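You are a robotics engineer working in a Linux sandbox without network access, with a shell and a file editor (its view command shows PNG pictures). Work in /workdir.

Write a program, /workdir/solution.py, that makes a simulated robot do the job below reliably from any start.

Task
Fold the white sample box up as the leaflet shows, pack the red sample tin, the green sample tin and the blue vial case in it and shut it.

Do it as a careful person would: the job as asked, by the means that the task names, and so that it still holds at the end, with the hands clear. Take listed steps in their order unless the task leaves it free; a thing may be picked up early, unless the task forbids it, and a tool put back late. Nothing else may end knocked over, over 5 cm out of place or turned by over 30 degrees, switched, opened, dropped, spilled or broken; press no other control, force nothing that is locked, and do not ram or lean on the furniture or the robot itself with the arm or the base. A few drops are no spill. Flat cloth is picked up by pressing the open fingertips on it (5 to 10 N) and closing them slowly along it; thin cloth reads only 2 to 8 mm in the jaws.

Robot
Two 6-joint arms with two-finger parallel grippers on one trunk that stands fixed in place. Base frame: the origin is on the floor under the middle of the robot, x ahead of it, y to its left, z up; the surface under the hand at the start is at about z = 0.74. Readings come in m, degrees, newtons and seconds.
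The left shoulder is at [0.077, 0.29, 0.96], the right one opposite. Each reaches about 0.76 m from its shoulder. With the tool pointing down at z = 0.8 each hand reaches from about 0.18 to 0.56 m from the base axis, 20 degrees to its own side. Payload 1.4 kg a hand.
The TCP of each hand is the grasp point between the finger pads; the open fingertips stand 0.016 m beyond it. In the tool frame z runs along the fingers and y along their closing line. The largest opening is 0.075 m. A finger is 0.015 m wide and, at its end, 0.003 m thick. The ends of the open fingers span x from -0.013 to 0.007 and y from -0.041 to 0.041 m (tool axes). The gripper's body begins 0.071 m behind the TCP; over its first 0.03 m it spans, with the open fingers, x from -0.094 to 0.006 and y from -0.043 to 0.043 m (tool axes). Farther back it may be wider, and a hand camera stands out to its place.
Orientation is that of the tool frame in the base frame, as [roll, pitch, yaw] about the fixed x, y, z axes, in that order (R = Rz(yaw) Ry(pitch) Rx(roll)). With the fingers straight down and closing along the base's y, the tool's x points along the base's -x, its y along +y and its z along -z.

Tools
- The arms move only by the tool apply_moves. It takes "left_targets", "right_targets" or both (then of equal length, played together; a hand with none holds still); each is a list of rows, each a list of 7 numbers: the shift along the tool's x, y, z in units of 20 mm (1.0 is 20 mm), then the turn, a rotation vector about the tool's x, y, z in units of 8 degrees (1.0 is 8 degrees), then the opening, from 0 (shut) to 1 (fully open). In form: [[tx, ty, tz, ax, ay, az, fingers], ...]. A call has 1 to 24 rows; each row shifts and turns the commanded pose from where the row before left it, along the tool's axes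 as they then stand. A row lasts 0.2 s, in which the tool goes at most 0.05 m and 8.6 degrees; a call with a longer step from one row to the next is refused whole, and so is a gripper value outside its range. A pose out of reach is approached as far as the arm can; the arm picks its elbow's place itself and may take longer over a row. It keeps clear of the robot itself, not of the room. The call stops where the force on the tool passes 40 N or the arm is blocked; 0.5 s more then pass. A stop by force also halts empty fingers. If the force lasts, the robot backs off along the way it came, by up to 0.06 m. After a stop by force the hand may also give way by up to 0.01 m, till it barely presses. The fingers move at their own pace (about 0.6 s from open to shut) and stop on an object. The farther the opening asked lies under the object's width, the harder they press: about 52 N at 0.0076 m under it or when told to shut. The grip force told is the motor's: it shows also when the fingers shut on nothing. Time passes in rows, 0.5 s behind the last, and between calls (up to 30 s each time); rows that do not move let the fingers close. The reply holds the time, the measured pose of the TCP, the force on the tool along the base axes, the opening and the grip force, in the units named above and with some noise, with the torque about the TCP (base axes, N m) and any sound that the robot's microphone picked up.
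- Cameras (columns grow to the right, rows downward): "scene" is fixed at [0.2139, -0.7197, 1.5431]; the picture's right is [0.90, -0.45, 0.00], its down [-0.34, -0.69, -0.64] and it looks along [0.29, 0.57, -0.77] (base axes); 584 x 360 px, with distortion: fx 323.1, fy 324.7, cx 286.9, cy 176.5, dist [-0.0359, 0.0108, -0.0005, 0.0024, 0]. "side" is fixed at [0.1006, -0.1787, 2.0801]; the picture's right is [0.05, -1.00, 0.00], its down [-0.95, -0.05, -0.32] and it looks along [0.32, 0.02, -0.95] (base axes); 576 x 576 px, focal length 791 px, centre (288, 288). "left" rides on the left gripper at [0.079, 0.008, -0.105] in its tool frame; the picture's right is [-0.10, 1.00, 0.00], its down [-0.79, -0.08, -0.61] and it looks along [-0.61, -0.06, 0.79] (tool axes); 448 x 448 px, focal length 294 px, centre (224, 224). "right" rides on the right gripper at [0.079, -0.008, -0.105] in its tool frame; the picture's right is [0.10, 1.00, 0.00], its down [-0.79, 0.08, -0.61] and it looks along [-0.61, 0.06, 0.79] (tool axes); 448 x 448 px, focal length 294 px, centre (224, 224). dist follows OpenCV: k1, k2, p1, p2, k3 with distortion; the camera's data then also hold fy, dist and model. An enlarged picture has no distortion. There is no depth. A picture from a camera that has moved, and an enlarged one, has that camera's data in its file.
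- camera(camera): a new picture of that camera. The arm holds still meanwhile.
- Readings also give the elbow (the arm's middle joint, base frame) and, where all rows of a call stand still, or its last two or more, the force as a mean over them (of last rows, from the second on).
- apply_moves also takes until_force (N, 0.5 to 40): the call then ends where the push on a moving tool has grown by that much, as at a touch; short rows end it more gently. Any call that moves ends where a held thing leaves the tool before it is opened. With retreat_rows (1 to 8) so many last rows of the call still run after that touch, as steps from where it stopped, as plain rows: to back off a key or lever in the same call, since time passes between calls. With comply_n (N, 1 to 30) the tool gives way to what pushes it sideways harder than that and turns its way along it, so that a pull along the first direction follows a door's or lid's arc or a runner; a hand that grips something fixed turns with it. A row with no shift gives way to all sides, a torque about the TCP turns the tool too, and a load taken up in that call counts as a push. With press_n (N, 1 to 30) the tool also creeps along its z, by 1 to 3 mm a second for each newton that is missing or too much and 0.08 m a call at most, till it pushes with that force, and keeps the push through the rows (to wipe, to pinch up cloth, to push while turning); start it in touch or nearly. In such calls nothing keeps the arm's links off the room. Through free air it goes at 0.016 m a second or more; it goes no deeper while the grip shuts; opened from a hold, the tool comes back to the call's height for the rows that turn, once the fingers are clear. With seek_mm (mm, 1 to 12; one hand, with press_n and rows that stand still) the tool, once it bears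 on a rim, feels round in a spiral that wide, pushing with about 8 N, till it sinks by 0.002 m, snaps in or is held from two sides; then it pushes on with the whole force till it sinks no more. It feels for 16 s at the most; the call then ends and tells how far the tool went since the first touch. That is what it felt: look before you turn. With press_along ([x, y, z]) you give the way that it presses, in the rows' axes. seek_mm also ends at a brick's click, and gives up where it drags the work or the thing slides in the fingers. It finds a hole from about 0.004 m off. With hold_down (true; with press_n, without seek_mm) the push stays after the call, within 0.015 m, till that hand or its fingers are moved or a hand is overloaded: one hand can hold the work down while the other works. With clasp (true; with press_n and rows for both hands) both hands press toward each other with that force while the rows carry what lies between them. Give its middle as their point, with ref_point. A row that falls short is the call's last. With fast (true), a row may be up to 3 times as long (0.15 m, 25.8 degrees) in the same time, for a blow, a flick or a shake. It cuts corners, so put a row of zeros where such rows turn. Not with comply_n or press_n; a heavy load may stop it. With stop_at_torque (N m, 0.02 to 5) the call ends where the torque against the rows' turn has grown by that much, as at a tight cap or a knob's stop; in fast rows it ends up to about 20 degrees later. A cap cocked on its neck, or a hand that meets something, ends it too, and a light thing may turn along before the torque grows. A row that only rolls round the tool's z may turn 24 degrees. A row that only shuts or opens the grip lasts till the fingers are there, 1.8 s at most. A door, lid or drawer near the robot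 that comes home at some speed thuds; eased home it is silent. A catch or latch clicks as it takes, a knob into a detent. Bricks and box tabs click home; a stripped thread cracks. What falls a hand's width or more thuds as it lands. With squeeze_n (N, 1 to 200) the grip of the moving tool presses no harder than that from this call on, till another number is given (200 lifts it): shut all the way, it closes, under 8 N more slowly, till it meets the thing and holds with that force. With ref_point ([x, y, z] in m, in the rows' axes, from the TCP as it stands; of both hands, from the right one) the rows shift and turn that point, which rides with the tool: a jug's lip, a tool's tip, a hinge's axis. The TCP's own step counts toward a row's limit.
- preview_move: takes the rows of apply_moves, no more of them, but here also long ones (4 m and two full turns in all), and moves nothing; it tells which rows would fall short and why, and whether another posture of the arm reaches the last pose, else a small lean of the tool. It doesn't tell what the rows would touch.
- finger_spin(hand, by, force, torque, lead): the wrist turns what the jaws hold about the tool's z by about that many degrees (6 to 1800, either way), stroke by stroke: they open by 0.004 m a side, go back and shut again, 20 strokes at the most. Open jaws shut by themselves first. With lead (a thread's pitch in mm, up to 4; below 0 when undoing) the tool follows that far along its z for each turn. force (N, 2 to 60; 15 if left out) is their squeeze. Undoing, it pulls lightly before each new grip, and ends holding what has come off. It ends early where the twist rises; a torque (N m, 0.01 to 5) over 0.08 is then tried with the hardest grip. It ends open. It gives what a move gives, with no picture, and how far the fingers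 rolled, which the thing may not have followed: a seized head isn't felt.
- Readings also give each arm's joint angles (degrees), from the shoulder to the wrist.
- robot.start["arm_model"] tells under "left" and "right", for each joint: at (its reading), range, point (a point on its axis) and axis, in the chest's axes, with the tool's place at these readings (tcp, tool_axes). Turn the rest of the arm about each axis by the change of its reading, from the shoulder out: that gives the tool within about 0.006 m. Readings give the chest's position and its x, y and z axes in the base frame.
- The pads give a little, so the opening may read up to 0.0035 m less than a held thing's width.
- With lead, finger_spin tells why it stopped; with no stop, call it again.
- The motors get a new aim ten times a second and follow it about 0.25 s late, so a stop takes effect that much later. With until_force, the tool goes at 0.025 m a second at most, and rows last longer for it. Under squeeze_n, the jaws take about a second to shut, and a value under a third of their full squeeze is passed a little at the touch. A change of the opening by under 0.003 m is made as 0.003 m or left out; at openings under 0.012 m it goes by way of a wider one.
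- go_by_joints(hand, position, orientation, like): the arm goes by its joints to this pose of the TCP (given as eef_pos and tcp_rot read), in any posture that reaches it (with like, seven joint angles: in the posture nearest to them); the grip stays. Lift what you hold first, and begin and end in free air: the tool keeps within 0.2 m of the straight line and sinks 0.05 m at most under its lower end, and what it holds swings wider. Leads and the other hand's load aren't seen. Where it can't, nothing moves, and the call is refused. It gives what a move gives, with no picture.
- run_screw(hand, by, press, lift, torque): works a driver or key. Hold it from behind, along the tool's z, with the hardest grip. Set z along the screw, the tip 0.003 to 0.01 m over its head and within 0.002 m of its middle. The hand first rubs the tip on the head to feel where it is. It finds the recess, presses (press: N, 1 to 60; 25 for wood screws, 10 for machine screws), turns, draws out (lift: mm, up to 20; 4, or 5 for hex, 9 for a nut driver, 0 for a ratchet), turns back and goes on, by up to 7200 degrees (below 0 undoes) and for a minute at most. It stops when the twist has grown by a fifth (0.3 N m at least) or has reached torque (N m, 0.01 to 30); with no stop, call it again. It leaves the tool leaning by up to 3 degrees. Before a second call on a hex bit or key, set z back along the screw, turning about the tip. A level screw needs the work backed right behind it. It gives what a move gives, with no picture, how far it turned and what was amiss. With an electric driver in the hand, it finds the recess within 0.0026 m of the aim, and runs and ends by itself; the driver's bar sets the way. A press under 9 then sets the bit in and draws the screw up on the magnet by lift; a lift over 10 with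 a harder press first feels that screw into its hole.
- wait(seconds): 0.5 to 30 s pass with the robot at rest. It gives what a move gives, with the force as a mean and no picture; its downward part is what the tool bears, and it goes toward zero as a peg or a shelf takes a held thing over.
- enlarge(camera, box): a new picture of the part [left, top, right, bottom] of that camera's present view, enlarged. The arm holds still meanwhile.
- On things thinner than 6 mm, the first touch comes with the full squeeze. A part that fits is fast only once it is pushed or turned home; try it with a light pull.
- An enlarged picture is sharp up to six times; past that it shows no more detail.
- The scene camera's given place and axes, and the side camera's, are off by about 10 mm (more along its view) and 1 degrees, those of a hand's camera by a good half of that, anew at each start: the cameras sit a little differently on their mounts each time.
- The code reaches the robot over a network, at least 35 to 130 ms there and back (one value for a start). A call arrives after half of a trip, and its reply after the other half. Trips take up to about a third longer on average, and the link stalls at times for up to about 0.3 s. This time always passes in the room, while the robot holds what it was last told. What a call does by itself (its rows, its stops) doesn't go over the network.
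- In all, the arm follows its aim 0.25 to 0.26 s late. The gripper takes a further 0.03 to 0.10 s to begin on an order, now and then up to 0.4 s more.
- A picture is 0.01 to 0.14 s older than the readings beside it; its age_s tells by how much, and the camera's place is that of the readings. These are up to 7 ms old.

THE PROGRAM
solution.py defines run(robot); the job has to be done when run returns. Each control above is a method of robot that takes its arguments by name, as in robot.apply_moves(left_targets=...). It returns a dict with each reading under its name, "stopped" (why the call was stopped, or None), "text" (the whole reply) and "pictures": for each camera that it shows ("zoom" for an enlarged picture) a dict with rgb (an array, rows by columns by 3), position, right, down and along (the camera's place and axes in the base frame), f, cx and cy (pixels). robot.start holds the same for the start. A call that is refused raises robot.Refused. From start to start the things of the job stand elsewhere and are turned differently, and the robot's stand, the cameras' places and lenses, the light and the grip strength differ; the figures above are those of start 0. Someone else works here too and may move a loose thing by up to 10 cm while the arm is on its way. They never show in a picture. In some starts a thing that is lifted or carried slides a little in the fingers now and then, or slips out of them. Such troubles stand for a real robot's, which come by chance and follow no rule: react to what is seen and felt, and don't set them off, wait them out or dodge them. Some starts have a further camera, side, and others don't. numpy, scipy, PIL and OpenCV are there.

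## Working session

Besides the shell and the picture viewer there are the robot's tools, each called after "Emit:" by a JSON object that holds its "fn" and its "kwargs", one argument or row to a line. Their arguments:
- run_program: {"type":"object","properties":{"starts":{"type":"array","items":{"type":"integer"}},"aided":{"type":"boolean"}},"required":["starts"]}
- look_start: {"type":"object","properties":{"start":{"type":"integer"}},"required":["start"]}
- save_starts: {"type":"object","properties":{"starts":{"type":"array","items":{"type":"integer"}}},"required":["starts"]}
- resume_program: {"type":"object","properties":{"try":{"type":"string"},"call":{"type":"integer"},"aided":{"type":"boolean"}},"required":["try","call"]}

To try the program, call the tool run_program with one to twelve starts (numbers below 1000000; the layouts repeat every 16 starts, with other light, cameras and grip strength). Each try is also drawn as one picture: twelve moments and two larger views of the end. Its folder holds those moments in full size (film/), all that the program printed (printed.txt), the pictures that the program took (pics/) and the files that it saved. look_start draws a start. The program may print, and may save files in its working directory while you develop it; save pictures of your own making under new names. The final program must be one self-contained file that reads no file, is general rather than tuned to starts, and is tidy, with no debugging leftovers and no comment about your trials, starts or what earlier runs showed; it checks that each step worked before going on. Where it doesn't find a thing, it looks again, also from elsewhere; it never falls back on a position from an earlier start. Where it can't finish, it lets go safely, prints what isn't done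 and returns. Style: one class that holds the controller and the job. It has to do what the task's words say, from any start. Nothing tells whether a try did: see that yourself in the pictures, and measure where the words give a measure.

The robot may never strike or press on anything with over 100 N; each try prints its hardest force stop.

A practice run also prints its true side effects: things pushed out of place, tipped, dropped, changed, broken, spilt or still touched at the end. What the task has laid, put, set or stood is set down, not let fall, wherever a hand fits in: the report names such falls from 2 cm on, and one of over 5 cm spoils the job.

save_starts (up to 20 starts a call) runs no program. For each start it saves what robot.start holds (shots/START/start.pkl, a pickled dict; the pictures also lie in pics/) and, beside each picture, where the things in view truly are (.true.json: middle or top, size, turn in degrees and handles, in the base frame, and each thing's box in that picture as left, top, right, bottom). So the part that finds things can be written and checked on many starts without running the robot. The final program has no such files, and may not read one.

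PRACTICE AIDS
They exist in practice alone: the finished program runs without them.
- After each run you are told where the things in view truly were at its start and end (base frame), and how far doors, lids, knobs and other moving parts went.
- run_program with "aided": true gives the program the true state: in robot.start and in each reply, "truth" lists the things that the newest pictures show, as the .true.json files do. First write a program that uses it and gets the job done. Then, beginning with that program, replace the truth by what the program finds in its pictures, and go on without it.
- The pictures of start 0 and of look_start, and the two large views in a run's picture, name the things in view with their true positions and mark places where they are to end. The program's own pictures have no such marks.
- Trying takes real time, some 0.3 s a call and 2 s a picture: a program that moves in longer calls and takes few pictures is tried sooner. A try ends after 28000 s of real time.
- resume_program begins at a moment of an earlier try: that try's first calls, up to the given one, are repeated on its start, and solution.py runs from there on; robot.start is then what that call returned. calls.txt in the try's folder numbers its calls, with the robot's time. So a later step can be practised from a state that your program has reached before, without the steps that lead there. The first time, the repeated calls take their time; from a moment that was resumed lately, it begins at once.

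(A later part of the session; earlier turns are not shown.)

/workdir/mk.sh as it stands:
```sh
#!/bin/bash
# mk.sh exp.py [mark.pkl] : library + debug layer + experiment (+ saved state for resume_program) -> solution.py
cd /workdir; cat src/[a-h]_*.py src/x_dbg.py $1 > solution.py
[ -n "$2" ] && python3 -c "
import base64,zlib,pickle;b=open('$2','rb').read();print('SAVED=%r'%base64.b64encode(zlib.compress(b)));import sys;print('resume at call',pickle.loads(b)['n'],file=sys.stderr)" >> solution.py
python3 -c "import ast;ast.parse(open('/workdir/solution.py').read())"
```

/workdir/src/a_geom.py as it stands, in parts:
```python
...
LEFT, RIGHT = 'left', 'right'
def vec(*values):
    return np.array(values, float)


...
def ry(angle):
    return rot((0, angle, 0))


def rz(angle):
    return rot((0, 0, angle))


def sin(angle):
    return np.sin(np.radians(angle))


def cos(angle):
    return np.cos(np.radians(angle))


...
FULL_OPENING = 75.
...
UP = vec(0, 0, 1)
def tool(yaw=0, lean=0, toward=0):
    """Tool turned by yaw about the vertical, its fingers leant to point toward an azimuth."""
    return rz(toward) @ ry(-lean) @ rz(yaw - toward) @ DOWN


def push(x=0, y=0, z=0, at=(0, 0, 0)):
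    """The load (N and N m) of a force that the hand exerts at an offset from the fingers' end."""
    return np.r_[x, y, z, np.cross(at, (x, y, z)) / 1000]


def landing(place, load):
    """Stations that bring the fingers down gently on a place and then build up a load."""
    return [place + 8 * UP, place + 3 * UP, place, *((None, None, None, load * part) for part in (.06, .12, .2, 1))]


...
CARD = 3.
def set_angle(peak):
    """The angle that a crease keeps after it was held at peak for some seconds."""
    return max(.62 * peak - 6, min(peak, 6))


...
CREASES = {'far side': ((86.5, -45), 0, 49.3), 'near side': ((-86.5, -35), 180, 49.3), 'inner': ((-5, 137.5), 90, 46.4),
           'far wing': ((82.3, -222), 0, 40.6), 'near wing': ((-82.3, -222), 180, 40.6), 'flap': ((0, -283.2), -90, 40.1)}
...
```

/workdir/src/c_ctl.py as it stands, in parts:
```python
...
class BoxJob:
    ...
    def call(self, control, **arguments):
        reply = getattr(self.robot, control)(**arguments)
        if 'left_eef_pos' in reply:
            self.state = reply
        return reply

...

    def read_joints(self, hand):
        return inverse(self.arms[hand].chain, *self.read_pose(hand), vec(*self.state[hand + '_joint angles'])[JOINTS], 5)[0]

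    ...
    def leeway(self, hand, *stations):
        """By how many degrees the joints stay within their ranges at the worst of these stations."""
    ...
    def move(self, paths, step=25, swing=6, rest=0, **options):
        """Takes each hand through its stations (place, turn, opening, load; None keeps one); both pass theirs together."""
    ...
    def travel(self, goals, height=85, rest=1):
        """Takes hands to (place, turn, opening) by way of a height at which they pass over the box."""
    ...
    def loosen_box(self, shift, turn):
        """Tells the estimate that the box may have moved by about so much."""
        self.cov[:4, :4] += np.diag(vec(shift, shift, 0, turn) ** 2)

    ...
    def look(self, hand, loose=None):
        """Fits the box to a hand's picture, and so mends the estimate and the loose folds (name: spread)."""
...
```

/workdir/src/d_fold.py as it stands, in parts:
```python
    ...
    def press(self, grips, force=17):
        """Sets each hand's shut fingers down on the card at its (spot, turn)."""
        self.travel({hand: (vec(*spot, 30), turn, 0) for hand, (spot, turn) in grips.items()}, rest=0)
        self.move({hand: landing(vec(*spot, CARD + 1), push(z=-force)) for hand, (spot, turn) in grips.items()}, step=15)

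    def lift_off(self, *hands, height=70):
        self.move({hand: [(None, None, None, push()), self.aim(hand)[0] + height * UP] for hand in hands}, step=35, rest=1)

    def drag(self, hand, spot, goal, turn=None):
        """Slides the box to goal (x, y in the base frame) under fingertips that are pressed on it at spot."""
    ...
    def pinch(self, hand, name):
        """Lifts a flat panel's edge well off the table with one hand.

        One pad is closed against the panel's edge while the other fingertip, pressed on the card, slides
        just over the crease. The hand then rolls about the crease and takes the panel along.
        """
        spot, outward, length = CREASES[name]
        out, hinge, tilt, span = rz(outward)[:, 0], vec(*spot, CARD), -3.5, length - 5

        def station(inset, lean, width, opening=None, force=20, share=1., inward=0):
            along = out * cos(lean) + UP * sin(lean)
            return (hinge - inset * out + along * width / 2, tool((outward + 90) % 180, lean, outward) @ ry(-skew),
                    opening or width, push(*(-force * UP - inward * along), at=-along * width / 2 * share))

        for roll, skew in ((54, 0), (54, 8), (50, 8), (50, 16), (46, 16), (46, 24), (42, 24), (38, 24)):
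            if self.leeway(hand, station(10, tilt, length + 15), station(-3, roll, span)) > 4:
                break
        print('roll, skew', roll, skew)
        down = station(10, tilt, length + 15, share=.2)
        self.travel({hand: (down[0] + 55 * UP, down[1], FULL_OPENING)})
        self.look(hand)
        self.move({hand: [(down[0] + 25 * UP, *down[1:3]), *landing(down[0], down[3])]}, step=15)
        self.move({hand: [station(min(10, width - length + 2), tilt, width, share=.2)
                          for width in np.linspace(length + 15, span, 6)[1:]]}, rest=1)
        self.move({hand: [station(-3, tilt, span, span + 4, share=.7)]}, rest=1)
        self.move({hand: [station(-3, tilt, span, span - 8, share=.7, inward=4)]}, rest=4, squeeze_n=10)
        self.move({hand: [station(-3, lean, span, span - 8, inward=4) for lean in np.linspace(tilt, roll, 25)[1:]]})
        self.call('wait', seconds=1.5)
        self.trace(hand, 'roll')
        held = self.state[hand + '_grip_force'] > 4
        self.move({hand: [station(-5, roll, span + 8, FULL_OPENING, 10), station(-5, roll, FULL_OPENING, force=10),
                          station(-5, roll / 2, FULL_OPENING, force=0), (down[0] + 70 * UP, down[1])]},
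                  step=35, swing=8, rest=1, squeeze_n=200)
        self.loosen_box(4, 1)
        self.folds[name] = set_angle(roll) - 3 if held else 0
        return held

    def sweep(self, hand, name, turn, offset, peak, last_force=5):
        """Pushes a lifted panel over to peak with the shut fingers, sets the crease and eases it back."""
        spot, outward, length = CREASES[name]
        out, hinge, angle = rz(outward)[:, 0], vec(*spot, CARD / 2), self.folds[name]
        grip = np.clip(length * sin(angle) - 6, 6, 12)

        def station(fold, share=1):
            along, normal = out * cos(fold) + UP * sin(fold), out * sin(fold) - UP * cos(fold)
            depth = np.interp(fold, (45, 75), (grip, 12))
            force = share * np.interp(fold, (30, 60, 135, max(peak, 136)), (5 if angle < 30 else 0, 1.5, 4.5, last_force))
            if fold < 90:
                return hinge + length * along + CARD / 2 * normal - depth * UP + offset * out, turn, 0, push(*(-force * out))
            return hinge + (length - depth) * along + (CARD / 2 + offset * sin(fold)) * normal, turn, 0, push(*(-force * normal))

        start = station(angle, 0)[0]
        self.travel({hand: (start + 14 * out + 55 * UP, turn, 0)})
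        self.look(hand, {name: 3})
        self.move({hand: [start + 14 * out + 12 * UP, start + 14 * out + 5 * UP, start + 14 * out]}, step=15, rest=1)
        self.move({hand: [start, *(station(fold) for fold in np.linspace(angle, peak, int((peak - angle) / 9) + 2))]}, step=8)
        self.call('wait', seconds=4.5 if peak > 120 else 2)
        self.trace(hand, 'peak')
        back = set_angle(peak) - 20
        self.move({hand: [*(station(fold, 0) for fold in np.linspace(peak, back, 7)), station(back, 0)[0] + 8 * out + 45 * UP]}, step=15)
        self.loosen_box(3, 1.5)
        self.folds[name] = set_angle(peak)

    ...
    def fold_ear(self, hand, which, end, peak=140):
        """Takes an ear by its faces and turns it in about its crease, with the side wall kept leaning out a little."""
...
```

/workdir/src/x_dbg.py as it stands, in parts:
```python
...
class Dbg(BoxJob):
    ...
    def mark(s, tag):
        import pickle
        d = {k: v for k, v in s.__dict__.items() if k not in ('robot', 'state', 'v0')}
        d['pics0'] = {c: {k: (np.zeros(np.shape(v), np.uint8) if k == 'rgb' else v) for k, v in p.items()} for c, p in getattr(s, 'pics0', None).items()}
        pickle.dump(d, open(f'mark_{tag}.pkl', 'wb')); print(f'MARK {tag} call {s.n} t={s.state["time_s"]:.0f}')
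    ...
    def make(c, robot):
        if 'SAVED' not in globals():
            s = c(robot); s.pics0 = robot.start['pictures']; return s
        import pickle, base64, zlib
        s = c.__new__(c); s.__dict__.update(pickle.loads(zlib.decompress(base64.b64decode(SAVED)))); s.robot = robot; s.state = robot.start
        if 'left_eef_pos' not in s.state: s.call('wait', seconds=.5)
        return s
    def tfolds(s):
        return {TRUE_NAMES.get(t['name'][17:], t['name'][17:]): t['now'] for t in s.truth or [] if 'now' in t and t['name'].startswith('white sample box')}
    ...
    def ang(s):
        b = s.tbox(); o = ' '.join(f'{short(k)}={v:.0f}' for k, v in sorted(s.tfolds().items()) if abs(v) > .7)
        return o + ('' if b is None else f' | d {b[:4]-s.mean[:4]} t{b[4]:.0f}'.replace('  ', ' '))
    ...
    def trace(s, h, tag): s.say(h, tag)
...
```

View /workdir/start0/pics/000_side.png

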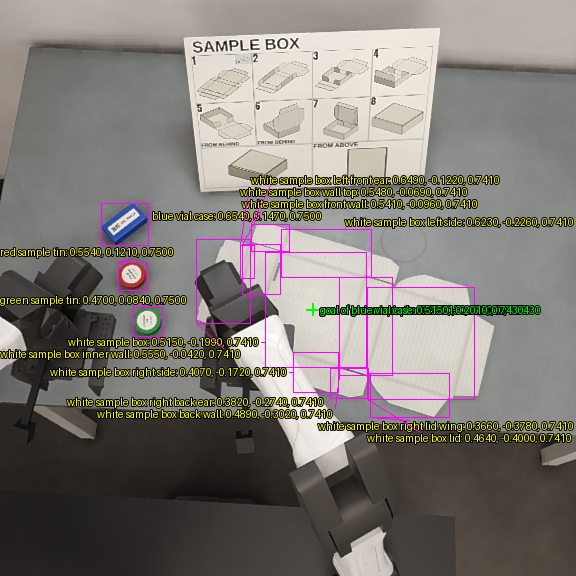

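View /workdir/start0/pics/000_scene.png

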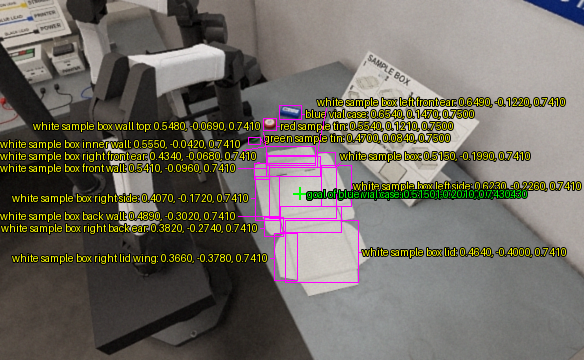

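```bash
cd /workdir; cat runs/046_start15/printed.txt | head -40; echo; cat runs/044_start15/printed.txt | cut -c1-220
```

```text
near side A 0 16 20: c-4.1/g6/a0.0/N17 b-5.2/g7/a0.0/N16 r-5.2/g6/a11.9/N21
near side A -2 16 20: c-4.8/g0/a0.0/N19 b-10.9/g6/a0.1/N15 r-12.8/g0/a0.1/N21
near side A 2 16 20: c-4.1/g5/a0.0/N17 b-4.5/g12/a0.1/N14 r-4.5/g11/a12.2/N22
near side B 0 16 20: c-1.0/g0/a0.2/N20 u-1.0/g0/a0.2/N24 b-4.5/g8/a0.0/N16 r-4.5/g8/a11.6/N22
near side B -2 16 20: c-1.0/g0/a0.2/N24 u-0.7/g0/a0.0/N26 b-5.2/g4/a0.0/N20 r-6.4/g0/a0.1/N21
near side B 2 16 20: c-1.0/g1/a0.1/N20 u-1.0/g2/a2.0/N24 b-2.6/g18/a2.4/N18 r-2.9/g17/a13.7/N21
near side A 0 0 20: c-2.9/g8/a0.9/N17 b-4.5/g7/a0.0/N14 r-4.8/g7/a11.4/N19
near side A -2 0 20: c-5.6/g0/a-0.0/N17 b-10.5/g9/a0.1/N15 r-10.5/g9/a11.0/N21
near side A 2 0 20: c-3.3/g9/a0.8/N18 b-4.1/g12/a0.2/N13 r-4.1/g10/a12.1/N20
near side B 0 0 20: c-1.0/g0/a0.0/N19 u-1.0/g0/a0.1/N21 b-5.2/g4/a0.0/N16 r-5.2/g4/a11.5/N20
near side B -2 0 20: c-1.8/g0/a0.1/N19 u-1.4/g0/a0.0/N21 b-6.0/g0/a0.0/N18 r-6.4/g0/a0.0/N21
near side B 2 0 20: c-1.8/g0/a0.0/N18 u-1.8/g0/a0.9/N22 b-2.6/g20/a0.9/N16 r-3.3/g16/a12.4/N22
near wing A 0 8 20:   MSG 124 stops so far: 1, the hardest at 40 N
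   MSG 124 stopped in row 2 (right hand): the force on the tool passed its limit at 40 N (the readings are from after the stop); the commanded pose is now the measured one
Traceback (most recent call last):
  File "solution.py", line 880, in run
    trial(s, R, name, variant, bias, skew); s.loosen_box(3, 1); s.look(R)
    ~~~~~^^^^^^^^^^^^^^^^^^^^^^^^^^^^^^^^^
  File "solution.py", line 859, in trial
    s.move({hand: [station(min(10, width - length + 2), tilt, width, share=.2) for width in np.linspace(length + 15, span, 6)[1:]]}, rest=1); tr('c')
    ~~~~~~^^^^^^^^^^^^^^^^^^^^^^^^^^^^^^^^^^^^^^^^^^^^^^^^^^^^^^^^^^^^^^^^^^^^^^^^^^^^^^^^^^^^^^^^^^^^^^^^^^^^^^^^^^^^^^^^^^^^^^^^^^^^^^^^^^
  File "solution.py", line 494, in move
    raise Mishap(f'a move was cut short ({trouble})')
<run_path>.Mishap: a move was cut short (stopped in row 2 (right hand): the force on the tool passed its limit at 40 N (the readings are from after the stop); the commanded pose is now the measured one)

4 look r ok 183 / 197 dp [-1.5 -8.6 -2.6] dr [-1.   2.8  0.4] 
roll, skew 54 0
6 look r ok 183 / 193 dp [ 2.5 -1.8  2.3] dr [-0.4 -0.5  0.1] 
12 roll r [ 96.7 -38.8  17. ] e [-5.8  6.2 -3.9] r [1.5 0.5 0.8] F [-1.3  1.5 15.9] w 41.4 g 8 fs=57 | d [-0.4 0.3 -0.5 0.1] t0
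True
15 look l ok 222 / 236 dp [-7.3  0.6 -2.2] dr [ 0.7  0.5 -0.7] 
19 look r ok 99 / 112 dp [-8.8  5.2 -0.5] dr [0.4 0.7 0.6] fs=25
22 peak r [ 54.8 -49.9  22.2] e [-3.6 -4.9 -4.6] r [-1.1  0.3  0.1] F [ 7.6 -1.4  6.6] w 0.0 g 37 fbe=-16 ffe=-16 fs=142 | d [-0.5 0.3 -0.5 -1.5] t0
24 look r ok 81 / 119 dp [2.9 6.3 1.7] dr [ 0.2 -0.2  2.1] fs=83
fbe=-2 ffe=-2 fs=82 | d [-0.1 1.5 -0.5 0.5] t0
28 look r ok 110 / 112 dp [-1.1 -3.5 -1. ] dr [-1.1 -0.3 -0.8] fs=83
29 gripped r [ 83.8 -48.   16.6] e [-2.7 -3.  -5.4] r [-0.2  0.6 -0.2] F [6.2 2.4 0. ] w 2.3 g 52 fbe=-2 ffe=-2 fs=90 | d [-1.3 2.9 0.5 0.2] t0
32 look r ok 135 / 136 dp [-3.9 -2.3  0.5] dr [-0.1  0.  -0.9] fs=83
fbe=-2 ffe=-2 fs=82 | d [-1.8 4.5 0.5 0.1] t0
MARK carried call 32 t=70
roll, skew 46 16
34 look r ok 190 / 220 dp [ 2.9 -6.4 -2.3] dr [-0.6 -0.2  0.5] 
40 roll r [-107.6  -42.3    9.8] e [-2.7 -7.3 -9.1] r [-1.7  0.1  0.8] F [-7.1 -1.8 16.9] w 37.2 g 0 fbe=-2 fs=82 nbe=1 | d [-1.  2.7 -0.6 0.8] t0
False
roll, skew 50 8
43 look r ok 168 / 178 dp [4.6 4.7 0.7] dr [ 0.1 -0.5 -0.1] 
49 roll r [ -97.7 -222.8    6.6] e [ -0.9  -0.8 -10. ] r [-0.1 -0.2  0.3] F [-5.9 -0.7 13.1] w 27.0 g 0 fbe=-2 nbe=1 | d [-0.1 5.8 0.4 0.8] t0
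False
roll, skew 54 0
52 look r ok 127 / 127 dp [1.8 1.8 1.1] dr [0.3 0.2 0.3] 
58 roll r [  87.9 -219.6    8.6] e [-7.9  2.4 -8.8] r [0.9 1.6 0.6] F [ 1.4  0.5 12.9] w 36.5 g 7 fbe=-2 fs=81 fw=57 | d [-0.7 7.2 0.4 1.1] t0
True
roll, skew 54 0
61 look r ok 102 / 123 dp [-12.4   8.2   0.8] dr [ 0.6 -0.2 -2.1] 
67 roll r [  -0.7 -288.    11.5] e [-0.7  8.5 -5.6] r [ 2.8  0.3 -0.3] F [-2.5 -1.3 22.5] w 35.3 g 8 fbe=-2 fw=26 flap=55 nbe=1 | d [ 2.3 11.1 0.4 0.9] t0
True
roll, skew 46 16
71 look l ok 134 / 145 dp [-2.4 -1.8  0.7] dr [-0.1 -0.4  0.2] 
77 roll l [-13.6 151.6  19.3] e [-8.6 -3.3  1.4] r [-0.7  2.2  0.7] F [-4.8  5.8 20.8] w 39.1 g 10 fbe=-2 ffe=-2 fw=26 flap=26 inner=47 top=1 | d [0.4 3.7 0.4 1.1] t0
True
MARK pinched call 78 t=183
82 look r ok 108 / 128 dp [  3.1 -18.9  -0.8] dr [-1.1 -0.2 -0.3] ns=1
85 peak r [-35.7 -28.6  18. ] e [21.5  6.4 -6.9] r [ 1.7 -4.1  0.1] F [-1.9 -1.7  1. ] w 0.0 g 40 fbe=-2 ffe=-2 fs=81 inner=21 nbe=1 ns=1 | d [ 3.2 5.7 -0.6 1.3] t0
87 look r BAD 46 / 112 dp [0.1 0.3 0.1] dr [ 0.1 -0.   0. ] ns=85
fbe=-2 ffe=-2 fs=81 inner=21 nbe=1 ns=1 | d [ 3.2 5.7 -0.6 1.3] t0
MARK sides call 87 t=207
89 look r ok 166 / 175 dp [-1.7 -0.7  0.9] dr [ 0.2  0.2 -0.3] fs=81
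91 ear held r [  83.2 -112.2   30.1] e [-6.6  1.8  1.8] r [0.5 1.7 0.3] F [-4.3 -0.1  1.7] w 2.7 g 11 fbe=13 ffe=-2 fs=81 fw=26 inner=21 ns=1 | d [ 2.8 5.1 -0.6 1. ] t0
93 ear peak r [ 65.9 -54.2  32.4] e [-1.  -3.5  1.3] r [-0.6  0.1  0.5] F [ 1.6  0.5 -0.1] w 2.7 g 12 fbe=135 ffe=-2 fs=82 fw=26 inner=21 ns=1 | d [ 2.8 5.1 -0.6 1. ] t0
96 look r ok 110 / 144 dp [0.6 2.8 0.6] dr [ 0.3 -0.3 -0. ] ns=3
98 ear held r [ -92.3 -114.7   25.6] e [-2.6 -0.7 -2.7] r [-0.2  0.5  0. ] F [-0.7 -0.5  1.5] w 0.0 g 40 ffe=-2 fs=82 inner=21 ns=1 | d [ 2.7 6.6 -0.6 0.8] t0
100 ear peak r [-68.7 -52.   30.3] e [-1.2 -0.8 -0.5] r [ 0.1  0.4 -0.1] F [2.8 1.2 0.3] w 0.0 g 40 fbe=78 ffe=-2 fs=82 inner=21 ns=1 | d [ 2.7 6.6 -0.6 0.8] t0
107 look r ok 136 / 167 dp [-5.2 13.7 -0.2] dr [-0.2  0.2 -1.3] 
fbe=77 ffe=-2 fs=82 inner=21 ns=1 | d [ 3.8 1.6 -0.6 0.5] t0
109 look r ok 173 / 191 dp [-1.9  1.4  0.9] dr [ 0.2 -0.1  0.3] 
113 look l ok 159 / 194 dp [-1.5  1.5 -1.6] dr [ 1.2 -0.5  0.3] fs=81
115 ear held l [ 81.6 113.4  29.5] e [-8.2 -0.7  1.3] r [-0.4  2.  -0.1] F [-3.8  1.3  1.6] w 2.7 g 11 fbe=77 ffe=14 fs=81 inner=21 ns=1 | d [ 1.9 2.3 -0.6 0.6] t0
117 ear peak l [65.2 53.8 31. ] e [-1.7  3.1 -0.1] r [ 0.6  0.6 -0. ] F [ 4.4 -3.2  0.6] w 2.7 g 12 fbe=77 ffe=137 fs=81 inner=21 ns=1 | d [ 1.9 2.3 -0.6 0.6] t0
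120 look l ok 157 / 168 dp [ 2.5 -1.1  0.4] dr [-0.3 -0.2  0.2] ns=3
122 ear held l [-91.9 116.2  23.7] e [-2.1  2.2 -4.6] r [ 0.5  0.6 -0.2] F [-0.2  1.1  2.6] w 0.0 g 0 fbe=77 ffe=79 fs=82 inner=21 ns=1 | d [ 2.7 2.5 -0.6 0.6] t0
124 ear peak l [-66.9  50.9  30.7] e [ 0.1  0.1 -0.4] r [ 0.2 -0.  -0.3] F [-2.   3.9  1.6] w 0.0 g 0 fbe=77 ffe=79 fs=82 inner=21 ns=1 | d [ 2.7 2.5 -0.6 0.6] t0
126 look l ok 158 / 222 dp [-1.5 -0.6  0.5] dr [-0.1  0.  -0.2] 
fbe=77 ffe=79 fs=82 inner=21 ns=1 | d [ 1.6 2.4 -0.6 0.5] t0
MARK ears call 126 t=316
```

```bash
cd /workdir; python3 - <<'E'
s=open('src/d_fold.py').read()
a=s.index("        spot, outward, length = CREASES[name]\n        out, hinge, tilt, span")
b=s.index("    def sweep(")
new='''        spot, outward, length = CREASES[name]
        out, hinge, span = rz(outward)[:, 0], vec(*spot, CARD), length - 5

        def station(inset, lean, width, opening=None, force=19, share=1., inward=0):
            along = out * cos(lean) + UP * sin(lean)
            return (hinge - inset * out + along * width / 2, tool((outward + 90) % 180, lean, outward) @ ry(-skew),
                    opening or width, push(*(-force * UP - inward * along), at=-along * width / 2 * share))

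        for roll, skew in ((54, 0), (54, 8), (50, 8), (50, 16), (46, 16), (46, 24), (42, 24), (38, 24)):
            if self.leeway(hand, station(10, -3, length + 15), station(-3, roll, span)) > 4:
                break
        for tilt in (-2, -.5, -3.5, -1.5, 1):
            down = station(10, tilt, length + 15, share=.2)
            self.travel({hand: (down[0] + 55 * UP, down[1], FULL_OPENING)}, height=85 if tilt == -2 else 55)
            self.look(hand)
            self.move({hand: [(down[0] + 25 * UP, *down[1:3]), *landing(down[0], down[3])]}, step=15)
            self.move({hand: [station(min(10, width - length + 2), tilt, width, share=.2)
                              for width in np.linspace(length + 15, span, 6)[1:]]}, rest=1)
            self.move({hand: [station(-3, tilt, span, span + 4, share=.7)]}, rest=1)
            self.move({hand: [station(-3, tilt, span, span - 8, share=.7, inward=4)]}, rest=4, squeeze_n=10)
            self.trace(hand, f'bite {name} {roll} {skew} {tilt}')
            lean = 0
            if self.width(hand) > length - 7.5 and self.grip(hand) > 4:
                lean = roll
                self.move({hand: [station(-3, part, span, span - 8, inward=4) for part in np.linspace(tilt, roll, 25)[1:]]})
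                self.call('wait', seconds=1.5)
                self.trace(hand, 'roll')
            held = lean and self.grip(hand) > 3.5
            self.move({hand: [station(-5, lean, span + 8, FULL_OPENING, 10), station(-5, lean, FULL_OPENING, force=10),
                              station(-5, lean / 2, FULL_OPENING, force=0), (down[0] + 60 * UP, down[1])]},
                      step=35, swing=8, rest=1, squeeze_n=200)
            self.loosen_box(4, 1)
            if held:
                self.folds[name] = set_angle(roll) - 2
                return True
        return False

'''
open('src/d_fold.py','w').write(s[:a]+new+s[b:])
s=open('src/c_ctl.py').read()
s=s.replace('''    def read_joints(self''','''    def width(self, hand):
        return self.state[hand + '_width'] * 1000

    def grip(self, hand):
        return self.state[hand + '_grip_force']

    def read_joints(self''',1)
open('src/c_ctl.py','w').write(s)
E
cat > exp/g1.py <<'E'


def run(robot):
    s = Dbg.make(robot); R = RIGHT; L = LEFT
    for nm in ('near side', 'near wing', 'far wing', 'flap'):
        print(s.pinch(R, nm))
    s.travel({R: (vec(0, -220, 100), tool(0), 75)})
    print(s.pinch(L, 'inner')); s.mark('pinched')
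    s.press({L: ((0, 60), tool(0, 30, -70))})
    s.sweep(R, 'near side', tool(80, 10, 0), 4, 152, 13); s.look(R, {'near side': 5}); print(s.ang())
    s.folds.update(s.tfolds())
    s.sweep(R, 'far side', tool(0, 18, 50), 8, 154, 13); s.look(R, {'far side': 5}); print(s.ang()); s.mark('sides')
    s.folds.update(s.tfolds())
    for which in ('far', 'near'):
        s.fold_ear(R, which, 'back')
    s.lift_off(L); s.travel({L: (vec(0, 220, 110), tool(0), 75)})
    s.drag(R, (0, 0), vec(380, -5), tool(0)); s.look(R); print(s.ang())
    s.travel({R: (vec(0, -60, 80), tool(0, 30, 70), 0)}); s.look(R)
    s.press({R: ((0, -30), tool(0, 30, 70))})
    for which in ('far', 'near'):
        s.fold_ear(L, which, 'front')
    s.look(L); print(s.ang()); s.mark('ears')
E
./mk.sh exp/g1.py runs/044_start15/mark_carried.pkl
```

```text
resume at call 32
```

Emit:
{"fn": "resume_program", "kwargs": {
  "try": "044_start15",
  "call": 32,
  "aided": true
}}

```text
start 15: the program crashed; ended at 191 s after 49 calls; force stops 0; side effects: shipper is still touched; picture: runs/047_start15/film.png
truly, at the start (base frame, m): white sample box middle [0.353, -0.045, 0.741], turned -172.0 degrees; red sample tin middle [0.588, 0.24, 0.75], turned 145.0 degrees; white sample box inside top [0.353, -0.047, 0.743], turned -172.0 degrees; green sample tin middle [0.267, 0.242, 0.75], turned -108.0 degrees; blue vial case middle [0.358, 0.295, 0.75], turned -3.0 degrees; white sample box right side middle [0.243, -0.061, 0.741], turned to 0.0 degrees (shut 90.0, open 0.0); white sample box right front ear middle [0.228, 0.045, 0.741], turned to -0.0 degrees (shut 90.0, open 0.0); white sample box front wall middle [0.338, 0.06, 0.741], turned to -0.0 degrees (shut 90.0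, open 0.0); white sample box wall top middle [0.334, 0.088, 0.741], turned to -0.0 degrees (shut 90.0, open 0.0); white sample box inner wall middle [0.33, 0.115, 0.741], turned to 0.0 degrees (shut 90.0, open 0.0); white sample box right back ear middle [0.258, -0.166, 0.741], turned to 0.0 degrees (shut 90.0, open 0.0); white sample box back wall middle [0.368, -0.15, 0.741], turned to -0.0 degrees (shut 90.0, open 0.0); white sample box left side middle [0.463, -0.029, 0.741], turned to 0.0 degrees (shut 90.0, open 0.0); white sample box left front ear middle [0.447, 0.077, 0.741], turned to -0.0 degrees (shut 90.0, open 0.0); white sample box left back ear middle [0.478, -0.134, 0.741], turned to 0.0 degrees (shut 90.0, open 0.0); white sample box right lid wing middle [0.283, -0.268, 0.741], turned to 0.0 degrees (shut 90.0, open 0.0)
truly, at the end (base frame, m): white sample box middle [0.393, -0.054, 0.741], turned -180.0 degrees; red sample tin middle [0.588, 0.24, 0.75], turned 145.0 degrees; white sample box inside top [0.393, -0.056, 0.743], turned -180.0 degrees; green sample tin middle [0.267, 0.242, 0.75], turned -108.0 degrees; blue vial case middle [0.358, 0.295, 0.75], turned -3.0 degrees; white sample box front wall middle [0.393, 0.052, 0.742], turned to 0.2 degrees (shut 90.0, open 0.0); white sample box wall top middle [0.393, 0.08, 0.742], turned to -1.2 degrees (shut 90.0, open 0.0); white sample box right back ear middle [0.284, -0.16, 0.75], turned to 0.6 degrees (shut 90.0, open 0.0); white sample box right side middle [0.284, -0.054, 0.75], turned to 20.7 degrees (shut 90.0, open 0.0); white sample box inner wall middle [0.393, 0.106, 0.749], turned to 19.9 degrees (shut 90.0, open 0.0); white sample box left front ear middle [0.484, 0.053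, 0.766], turned to -2.1 degrees (shut 90.0, open 0.0); white sample box left side middle [0.483, -0.054, 0.766], turned to 81.4 degrees (shut 90.0, open 0.0); white sample box right front ear middle [0.284, 0.053, 0.75], turned to 0.3 degrees (shut 90.0, open 0.0); white sample box back wall middle [0.393, -0.16, 0.741], turned to 0.0 degrees (shut 90.0, open 0.0); white sample box right lid wing middle [0.294, -0.265, 0.749], turned to 25.0 degrees (shut 90.0, open 0.0); white sample box left back ear middle [0.485, -0.16, 0.766], turned to -2.1 degrees (shut 90.0, open 0.0)
truly, parts that move: white sample box right side turns from 90 (shut) to 0 (open) degrees: 0 at the start, 0 to 47.8 on the way, 20.7 at the end; white sample box right front ear turns from 90 (shut) to 0 (open) degrees: -0 at the start, -0 to 0.3 on the way, 0.3 at the end; white sample box front wall turns from 90 (shut) to 0 (open) degrees: -0 at the start, -0.6 to 0.4 on the way, 0.2 at the end; white sample box wall top turns from 90 (shut) to 0 (open) degrees: -0 at the start, -1.2 to 1.6 on the way, -1.2 at the end; white sample box inner wall turns from 90 (shut) to 0 (open) degrees: 0 at the start, 0 to 46.8 on the way, 19.9 at the end; white sample box right back ear turns from 90 (shut) to 0 (open) degrees: 0 at the start, 0 to 0.9 on the way, 0.6 at the end; white sample box back wall turns from 90 (shut) to 0 (open) degrees: -0 at the start, -0.1 to 0.2 on the way, 0 at the end; white sample box left side turns from 90 (shut) to 0 (open) degrees: 0 at the start, 0 to 81.9 on the way, 81.4 at the end
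 0.7] F [-5.8  0.3 15.6] w 33.8 g 10 fbe=-2 nbe=1 nw=53 | d [-0.9 6.8 0.4 1.5] t0
True
52 look r ok 113 / 114 dp [10.4  6.1  1.3] dr [0.3 0.2 1.8] 
56 bite far wing 54 0 -2 r [  94.1 -221.    -5.9] e [-10.4   0.8  -8.7] r [ 0.3  2.5 -0.2] F [ 5.9  0.8 19.1] w 37.2 g 14 fbe=-2 fs=82 nw=25 | d [-0.9 6.7 0.4 0.2] t0
58 roll r [  86.1 -220.7    8.6] e [-9.7  1.3 -8.8] r [0.7 2.1 0.5] F [-1.1  0.3 15.1] w 36.5 g 9 fbe=-2 fs=82 fw=56 nw=25 | d [-0.9 6.7 0.4 0.2] t0
True
61 look r ok 102 / 123 dp [-13.1   8.8   0.6] dr [ 0.6 -0.3 -1.9] 
65 bite flap 54 0 -2 r [  -1.9 -300.8   -4.1] e [-1.6  4.6 -6.5] r [0.9 0.7 0.1] F [-2.2 -3.3 17.6] w 37.2 g 11 fbe=-2 fw=26 flap=3 nw=25 | d [ 2. 10.5 0.4 1.2] t0
67 roll r [  -1.5 -287.8   10.4] e [-1.5  8.7 -6.8] r [ 3.2  0.2 -0.8] F [-2.3 -1.4 22.5] w 37.2 g 10 fbe=-2 fw=26 flap=56 nw=25 | d [ 2. 10.5 0.4 1.2] t0
True
71 look l ok 124 / 142 dp [-5.5 -1.3  0.2] dr [-0.1 -0.3  1. ] 
75 bite inner 46 16 -2 l [-11.9 162.   -1.5] e [-6.7 -0.3 -3.5] r [-0.8  1.2 -0.2] F [ 0.4  3.5 15.2] w 42.9 g 10 fbe=-2 ffe=-2 fw=26 flap=27 nw=25 | d [2. 4.6 0.4 1.1] t0
77 roll l [-13.1 151.4  17.2] e [-8.1 -3.5 -0.7] r [-1.   2.2  0.2] F [-3.8  6.  20.6] w 42.6 g 8 fbe=-2 ffe=-2 fw=26 flap=27 inner=47 nw=25 top=2 | d [2. 4.6 0.4 1.1] t0
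True
MARK pinched call 78 t=182
   MSG 81 right hand out of reach, approached as far as the arm can: row 14 (row 14: the arm would meet the robot's body; short by 0.005 m and 0.0 degrees)
Traceback (most recent call last):
  File "solution.py", line 864, in run
    s.sweep(R, 'near side', tool(80, 10, 0), 4, 152, 13); s.look(R, {'near side': 5}); print(s.ang())
    ~~~~~~~^^^^^^^^^^^^^^^^^^^^^^^^^^^^^^^^^^^^^^^^^^^^^
  File "solution.py", line 695, in sweep
    self.travel({hand: (start + 14 * out + 55 * UP, turn, 0)})
    ~~~~~~~~~~~^^^^^^^^^^^^^^^^^^^^^^^^^^^^^^^^^^^^^^^^^^^^^^^
  File "solution.py", line 546, in travel
    self.move(paths, step=35, swing=8.3, rest=rest)
    ~~~~~~~~~^^^^^^^^^^^^^^^^^^^^^^^^^^^^^^^^^^^^^^
  File "solution.py", line 500, in move
    raise Mishap(f'a move was cut short ({trouble})')
<run_path>.Mishap: a move was cut short (right hand out of reach, approached as far as the arm can: row 14 (row 14: the arm would meet the robot's body; short by 0.005 m and 0.0 degrees))
```

```bash
cd /workdir
cat > exp/g2.py <<'E'


def run(robot):
    s = Dbg.make(robot); R = RIGHT; L = LEFT
    s.press({L: ((0, 60), tool(0, 30, -70))})
    s.sweep(R, 'near side', tool(80, 3, 0), 4, 152, 13); s.look(R, {'near side': 5}); print(s.ang())
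    s.folds.update(s.tfolds())
    s.sweep(R, 'far side', tool(0, 18, 50), 8, 154, 13); s.look(R, {'far side': 5}); print(s.ang()); s.mark('sides')
    s.folds.update(s.tfolds())
    for which in ('far', 'near'):
        s.fold_ear(R, which, 'back')
    s.lift_off(L); s.travel({L: (vec(0, 220, 110), tool(0), 75)})
    s.drag(R, (0, 0), vec(380, -5), tool(0)); s.look(R); print(s.ang())
    s.travel({R: (vec(0, -60, 80), tool(0, 30, 70), 0)}); s.look(R)
    s.press({R: ((0, -30), tool(0, 30, 70))})
    for which in ('far', 'near'):
        s.fold_ear(L, which, 'front')
    s.look(L); print(s.ang()); s.mark('ears')
E
./mk.sh exp/g2.py runs/047_start15/mark_pinched.pkl
```

```text
resume at call 78
```

Emit:
{"fn": "resume_program", "kwargs": {
  "try": "047_start15",
  "call": 78,
  "aided": true
}}

```text
start 15: the program ran to its end; ended at 335 s after 55 calls; force stops 0; side effects: shipper is still touched; picture: runs/048_start15/film.png
truly, at the start (base frame, m): white sample box middle [0.353, -0.045, 0.741], turned -172.0 degrees; red sample tin middle [0.588, 0.24, 0.75], turned 145.0 degrees; white sample box inside top [0.353, -0.047, 0.743], turned -172.0 degrees; green sample tin middle [0.267, 0.242, 0.75], turned -108.0 degrees; blue vial case middle [0.358, 0.295, 0.75], turned -3.0 degrees; white sample box right side middle [0.243, -0.061, 0.741], turned to 0.0 degrees (shut 90.0, open 0.0); white sample box right front ear middle [0.228, 0.045, 0.741], turned to -0.0 degrees (shut 90.0, open 0.0); white sample box front wall middle [0.338, 0.06, 0.741], turned to -0.0 degrees (shut 90.0, open 0.0); white sample box wall top middle [0.334, 0.088, 0.741], turned to -0.0 degrees (shut 90.0, open 0.0); white sample box inner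 wall middle [0.33, 0.115, 0.741], turned to 0.0 degrees (shut 90.0, open 0.0); white sample box right back ear middle [0.258, -0.166, 0.741], turned to 0.0 degrees (shut 90.0, open 0.0); white sample box back wall middle [0.368, -0.15, 0.741], turned to -0.0 degrees (shut 90.0, open 0.0); white sample box left side middle [0.463, -0.029, 0.741], turned to 0.0 degrees (shut 90.0, open 0.0); white sample box left front ear middle [0.447, 0.077, 0.741], turned to -0.0 degrees (shut 90.0, open 0.0); white sample box left back ear middle [0.478, -0.134, 0.741], turned to 0.0 degrees (shut 90.0, open 0.0); white sample box right lid wing middle [0.283, -0.268, 0.741], turned to 0.0 degrees (shut 90.0, open 0.0)
truly, at the end (base frame, m): white sample box middle [0.39, -0.015, 0.741], turned -179.0 degrees; red sample tin middle [0.588, 0.24, 0.75], turned 145.0 degrees; white sample box inside top [0.39, -0.017, 0.743], turned -179.0 degrees; green sample tin middle [0.267, 0.242, 0.75], turned -108.0 degrees; blue vial case middle [0.358, 0.295, 0.75], turned -3.0 degrees; white sample box back wall middle [0.391, -0.122, 0.741], turned to 0.1 degrees (shut 90.0, open 0.0); white sample box right back ear middle [0.327, -0.1, 0.77], turned to 77.7 degrees (shut 90.0, open 0.0); white sample box left back ear middle [0.454, -0.099, 0.769], turned to 77.6 degrees (shut 90.0, open 0.0); white sample box right front ear middle [0.327, 0.068, 0.77], turned to 77.7 degrees (shut 90.0, open 0.0); white sample box right side middle [0.299, -0.016, 0.766], turned to 81.2 degrees (shut 90.0, open 0.0); white sample box left side middle [0.479, -0.014, 0.766], turned to 82.5 degrees (shut 90.0, open 0.0); white sample box front wall middle [0.389, 0.091, 0.742], turned to 0.1 degrees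 (shut 90.0, open 0.0); white sample box wall top middle [0.388, 0.119, 0.742], turned to -1.0 degrees (shut 90.0, open 0.0); white sample box left front ear middle [0.45, 0.069, 0.77], turned to 79.0 degrees (shut 90.0, open 0.0); white sample box inner wall middle [0.388, 0.145, 0.749], turned to 19.9 degrees (shut 90.0, open 0.0); white sample box lid middle [0.392, -0.223, 0.742], turned to -0.1 degrees (shut 90.0, open 0.0)
truly, parts that move: white sample box right side turns from 90 (shut) to 0 (open) degrees: 0 at the start, 0 to 146.8 on the way, 81.2 at the end; white sample box right front ear turns from 90 (shut) to 0 (open) degrees: -0 at the start, -27.9 to 135.1 on the way, 77.7 at the end; white sample box front wall turns from 90 (shut) to 0 (open) degrees: -0 at the start, -0.6 to 0.4 on the way, 0.1 at the end; white sample box wall top turns from 90 (shut) to 0 (open) degrees: -0 at the start, -1.2 to 1.6 on the way, -1 at the end; white sample box inner wall turns from 90 (shut) to 0 (open) degrees: 0 at the start, 0 to 46.8 on the way, 19.9 at the end; white sample box right back ear turns from 90 (shut) to 0 (open) degrees: 0 at the start, -27.9 to 135.7 on the way, 77.7 at the end; white sample box back wall turns from 90 (shut) to 0 (open) degrees: -0 at the start, -0.1 to 0.2 on the way, 0.1 at the end; white sample box left side turns from 90 (shut) to 0 (open) degrees: 0 at the start, 0 to 141.8 on the way, 82.5 at the end
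6 -4.2 -4.3] r [-0.7 -2.  -0.4] F [ 6.5 -1.3  8. ] w 0.0 g 41 fbe=-16 ffe=-16 fs=142 fw=26 inner=20 nbe=-12 nfe=-12 ns=85 top=-1 | d [ 1.5 3.8 -0.6 1.3] t0
94 look r ok 89 / 134 dp [-0.   0.2  0.4] dr [ 0.  -0.1  0.2] fs=84
fbe=-4 ffe=-4 fs=84 fw=26 inner=20 nbe=-12 nfe=-12 ns=85 top=-1 | d [ 1.1 3.5 -0.6 1.4] t0
MARK sides call 94 t=224
96 look r ok 170 / 180 dp [-0.2  0.6  0.2] dr [ 0.   0.1 -0. ] fs=84
98 ear held r [  82.7 -113.5   30.4] e [-7.1  0.5  2.1] r [0.6 1.9 0.1] F [-6.4 -1.7  1.5] w 2.7 g 11 fbe=13 ffe=-4 fs=80 fw=26 inner=20 nfe=-12 ns=85 top=-1 | d [ 1.4 4. -0.6 1.4] t0
100 ear peak r [ 66.5 -52.9  33.6] e [-0.5 -2.1  2.5] r [-0.1  0.1  0.2] F [ 3.   1.2 -0.3] w 2.7 g 11 fbe=136 ffe=-4 fs=81 fw=26 inner=20 nbe=-12 nfe=-12 ns=85 top=-1 | d [ 1.4 4. -0.6 1.4] t0
103 look r ok 61 / 90 dp [1.  4.  0.7] dr [ 0.4 -0.3 -0.3] ns=85
105 ear held r [ -81.7 -114.2   24.5] e [ 8.1 -0.2 -3.8] r [-0.1 -1.7 -0.9] F [ 0.5 -1.4 -0.2] w 2.7 g 12 ffe=-4 fs=82 inner=20 nbe=13 nfe=-12 ns=80 nw=25 top=-1 | d [ 1.9 5.9 -0.7 1. ] t0
107 ear peak r [-63.3 -47.2  28. ] e [ 2.9  2.9 -3.8] r [ 0.4 -0.4 -0.2] F [-0.5  1.2  0.9] w 2.7 g 12 fbe=78 ffe=-4 fs=82 inner=20 nbe=136 nfe=-12 ns=81 nw=25 top=-1 | d [ 1.9 5.9 -0.7 1. ] t0
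114 look r ok 109 / 167 dp [-1.6 11.  -1.6] dr [-0.1  0.3 -0.6] 
fbe=78 ffe=-4 fs=82 inner=20 nbe=78 nfe=-12 ns=83 top=-1 | d [3.6 2.4 0.3 1.4] t0
116 look r ok 183 / 221 dp [-1.2  1.2  1.1] dr [ 0.1 -0.2  0.2] 
120 look l ok 162 / 197 dp [-1.3 -0.5 -0.5] dr [ 1.2 -0.6  0.1] fs=82
122 ear held l [ 81.6 112.9  30.3] e [-8.2 -1.1  2. ] r [-0.3  1.8 -0.3] F [-8.1  3.5  0.8] w 2.7 g 18 fbe=78 ffe=14 fs=81 inner=20 nbe=78 nfe=-12 ns=83 top=-1 | d [ 2.2 2.9 -0.6 1.4] t0
124 ear peak l [64.8 54.1 32. ] e [-2.2  3.3  0.9] r [0.6 0.6 0.2] F [ 6.7 -3.1  0.3] w 2.7 g 18 fbe=78 ffe=137 fs=82 inner=20 nbe=78 nfe=-12 ns=83 top=-1 | d [ 2.2 2.9 -0.6 1.4] t0
127 look l ok 103 / 122 dp [ 3.2 -0.8 -0.4] dr [-0.2 -0.4  0.3] ns=85
129 ear held l [-82.7 114.8  27. ] e [ 7.1  0.8 -1.3] r [ 0.3 -1.4  1.2] F [-0.1  1.6  2.1] w 2.7 g 12 fbe=78 ffe=79 fs=82 inner=20 nbe=78 nfe=12 ns=80 top=-1 | d [ 3.4 3. -0.7 1.4] t0
131 ear peak l [-62.1  48.4  31.1] e [ 4.8 -2.4 -0. ] r [ 0.1 -1.1  0. ] F [-2.7  3.7 -0.4] w 2.7 g 11 fbe=78 ffe=79 fs=82 inner=20 nbe=78 nfe=135 ns=81 top=-1 | d [ 3.4 3. -0.7 1.4] t0
133 look l ok 120 / 169 dp [-2.2 -0.3  0.5] dr [ 0.1  0.1 -0.2] 
fbe=78 ffe=79 fs=82 inner=20 nbe=78 nfe=78 ns=81 top=-1 | d [ 2.2 2.7 -0.7 1.3] t0
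MARK ears call 133 t=335
```

```bash
cd /workdir; cat runs/039_start15/printed.txt | cut -c1-220; ls runs/039_start15/pics; cat runs/048_start15/printed.txt | head -8 | cut -c1-220
```

```text
93 look l ok 93 / 117 dp [0.1 1.  0.6] dr [-0.4  0.1  0.1] 
skew 8
   MSG 98 the left forearm leant on something, up to 12 N
   MSG 99 the left forearm leant on something, up to 9 N
99 roll l [ -5.4 151.9  20.2] e [-0.3 -3.   2.3] r [-2.9  1.2  2.9] F [-3.9  9.7 20.1] w 36.1 g 10 fbe=77 ffe=103 fs=84 inner=41 nbe=78 nfe=78 ns=79 top=5 | d [ 4.7 3.3 -0.6 1. ] t0
   MSG 100 the left forearm leant on something, up to 8 N
101 look l ok 96 / 126 dp [ 0.1 -1.2  0.7] dr [-0.3 -0.1 -0.1] inner=18
fbe=77 ffe=81 fs=78 inner=18 nbe=78 nfe=78 ns=79 | d [ 2.8 3.1 -0.7 0.9] t0
MARK inner call 101 t=224
104 half l [  2.  135.9  80. ] e [2.  2.1 2. ] r [-0.2 -0.1 -0.1] F [-4.   5.1  2. ] w 34.2 g 0 fbe=77 ffe=81 fs=78 front=41 inner=45 nbe=78 nfe=78 ns=79 top=13 | d [ 2.8 3.1 -0.7 0.9] t0
106 over l [ 1.3 70.5 67.6] e [1.3 0.2 8.7] r [-1.   0.1  0.1] F [-4.6  5.3  5.1] w 58.1 g 0 fbe=77 ffe=93 fs=77 front=91 inner=62 nbe=78 nfe=95 ns=77 top=12 | d [ 2.8 3.1 -0.7 0.9] t0
108 down l [ 1.8 65.7 56.6] e [ 1.8 -0.7 17. ] r [-1.4 -0.2  0.3] F [ 0.7  1.7 12.2] w 51.7 g 0 fbe=77 ffe=92 fs=78 front=91 inner=82 nbe=78 nfe=94 ns=78 top=7 | d [ 2.8 3.1 -0.7 0.9] t0
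110 down l [ 1.6 62.7 51.9] e [ 2.4 -4.1 28. ] r [-1.9 -0.2  0.1] F [ 0.   0.6 15.6] w 36.1 g 8 fbe=77 ffe=91 fs=79 front=91 inner=90 nbe=78 nfe=93 ns=79 top=7 | d [ 2.8 3.1 -0.7 0.9] t0
112 down l [ 0.7 70.5 49.6] e [ 0.7 -7.7 35.1] r [-3.1  0.4 -0.6] F [ 2.   1.1 13.6] w 19.0 g 44 fbe=77 ffe=90 fs=80 front=90 inner=103 nbe=78 nfe=90 ns=80 top=4 | d [ 2.8 3.1 -0.7 0.9] t0
114 squeezed l [ 0.8 74.3 49.5] e [ 0.8 -3.8 35. ] r [-2.5  0.5 -0.6] F [ 0.6  1.6 13.8] w 11.0 g 51 fbe=77 ffe=90 fs=83 front=90 inner=119 nbe=78 nfe=90 ns=83 top=3 | d [ 2.8 3.1 -0.7 0.9] t0
118 look l BAD 56 / 115 dp [-0.   0.1 -0. ] dr [ 0. -0. -0.] 
fbe=77 ffe=81 fs=78 front=51 inner=68 nbe=78 nfe=79 ns=79 top=2 | d [ 2.8 3.1 -0.7 0.9] t0
MARK front call 118 t=247
121_zoom.json
121_zoom.png
123_left.json
123_left.png
132_left.json
132_left.png
137_zoom.json
137_zoom.png
139_zoom.json
139_zoom.png
141_zoom.json
141_zoom.png
144_zoom.json
144_zoom.png
146_zoom.json
146_zoom.png
148_zoom.json
148_zoom.png
151_left.json
151_left.png
82 look r ok 91 / 100 dp [  3.  -20.3  -1. ] dr [-0.7 -0.  -0.5] ns=21
85 peak r [-57.4 -38.3  19.6] e [-2.2 -3.3 -2.3] r [-0.2  0.8  0.2] F [-8.4 -2.5 11.4] w 0.0 g 40 fbe=-2 ffe=-2 fs=81 inner=20 nbe=-28 nfe=-28 ns=147 nw=25 top=-1 | d [ 4.2 3.6 -0.6 1.2] t0
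87 look r ok 55 / 85 dp [-0.7 -0.4 -0. ] dr [0.1 0.1 0.1] ns=85
fbe=-2 ffe=-2 fs=81 inner=20 nbe=-12 nfe=-12 ns=85 nw=25 top=-1 | d [ 3.7 3.2 -0.6 1.3] t0
89 look r ok 124 / 155 dp [-2.6  1.7  0.6] dr [ 0.3  0.3 -0. ] fs=81
92 peak r [ 63.8 -49.2  18.2] e [ 8.6 -4.2 -4.3] r [-0.7 -2.  -0.4] F [ 6.5 -1.3  8. ] w 0.0 g 41 fbe=-16 ffe=-16 fs=142 fw=26 inner=20 nbe=-12 nfe=-12 ns=85 top=-1 | d [ 1.5 3.8 -0.6 1.3] t0
94 look r ok 89 / 134 dp [-0.   0.2  0.4] dr [ 0.  -0.1  0.2] fs=84
fbe=-4 ffe=-4 fs=84 fw=26 inner=20 nbe=-12 nfe=-12 ns=85 top=-1 | d [ 1.1 3.5 -0.6 1.4] t0
```

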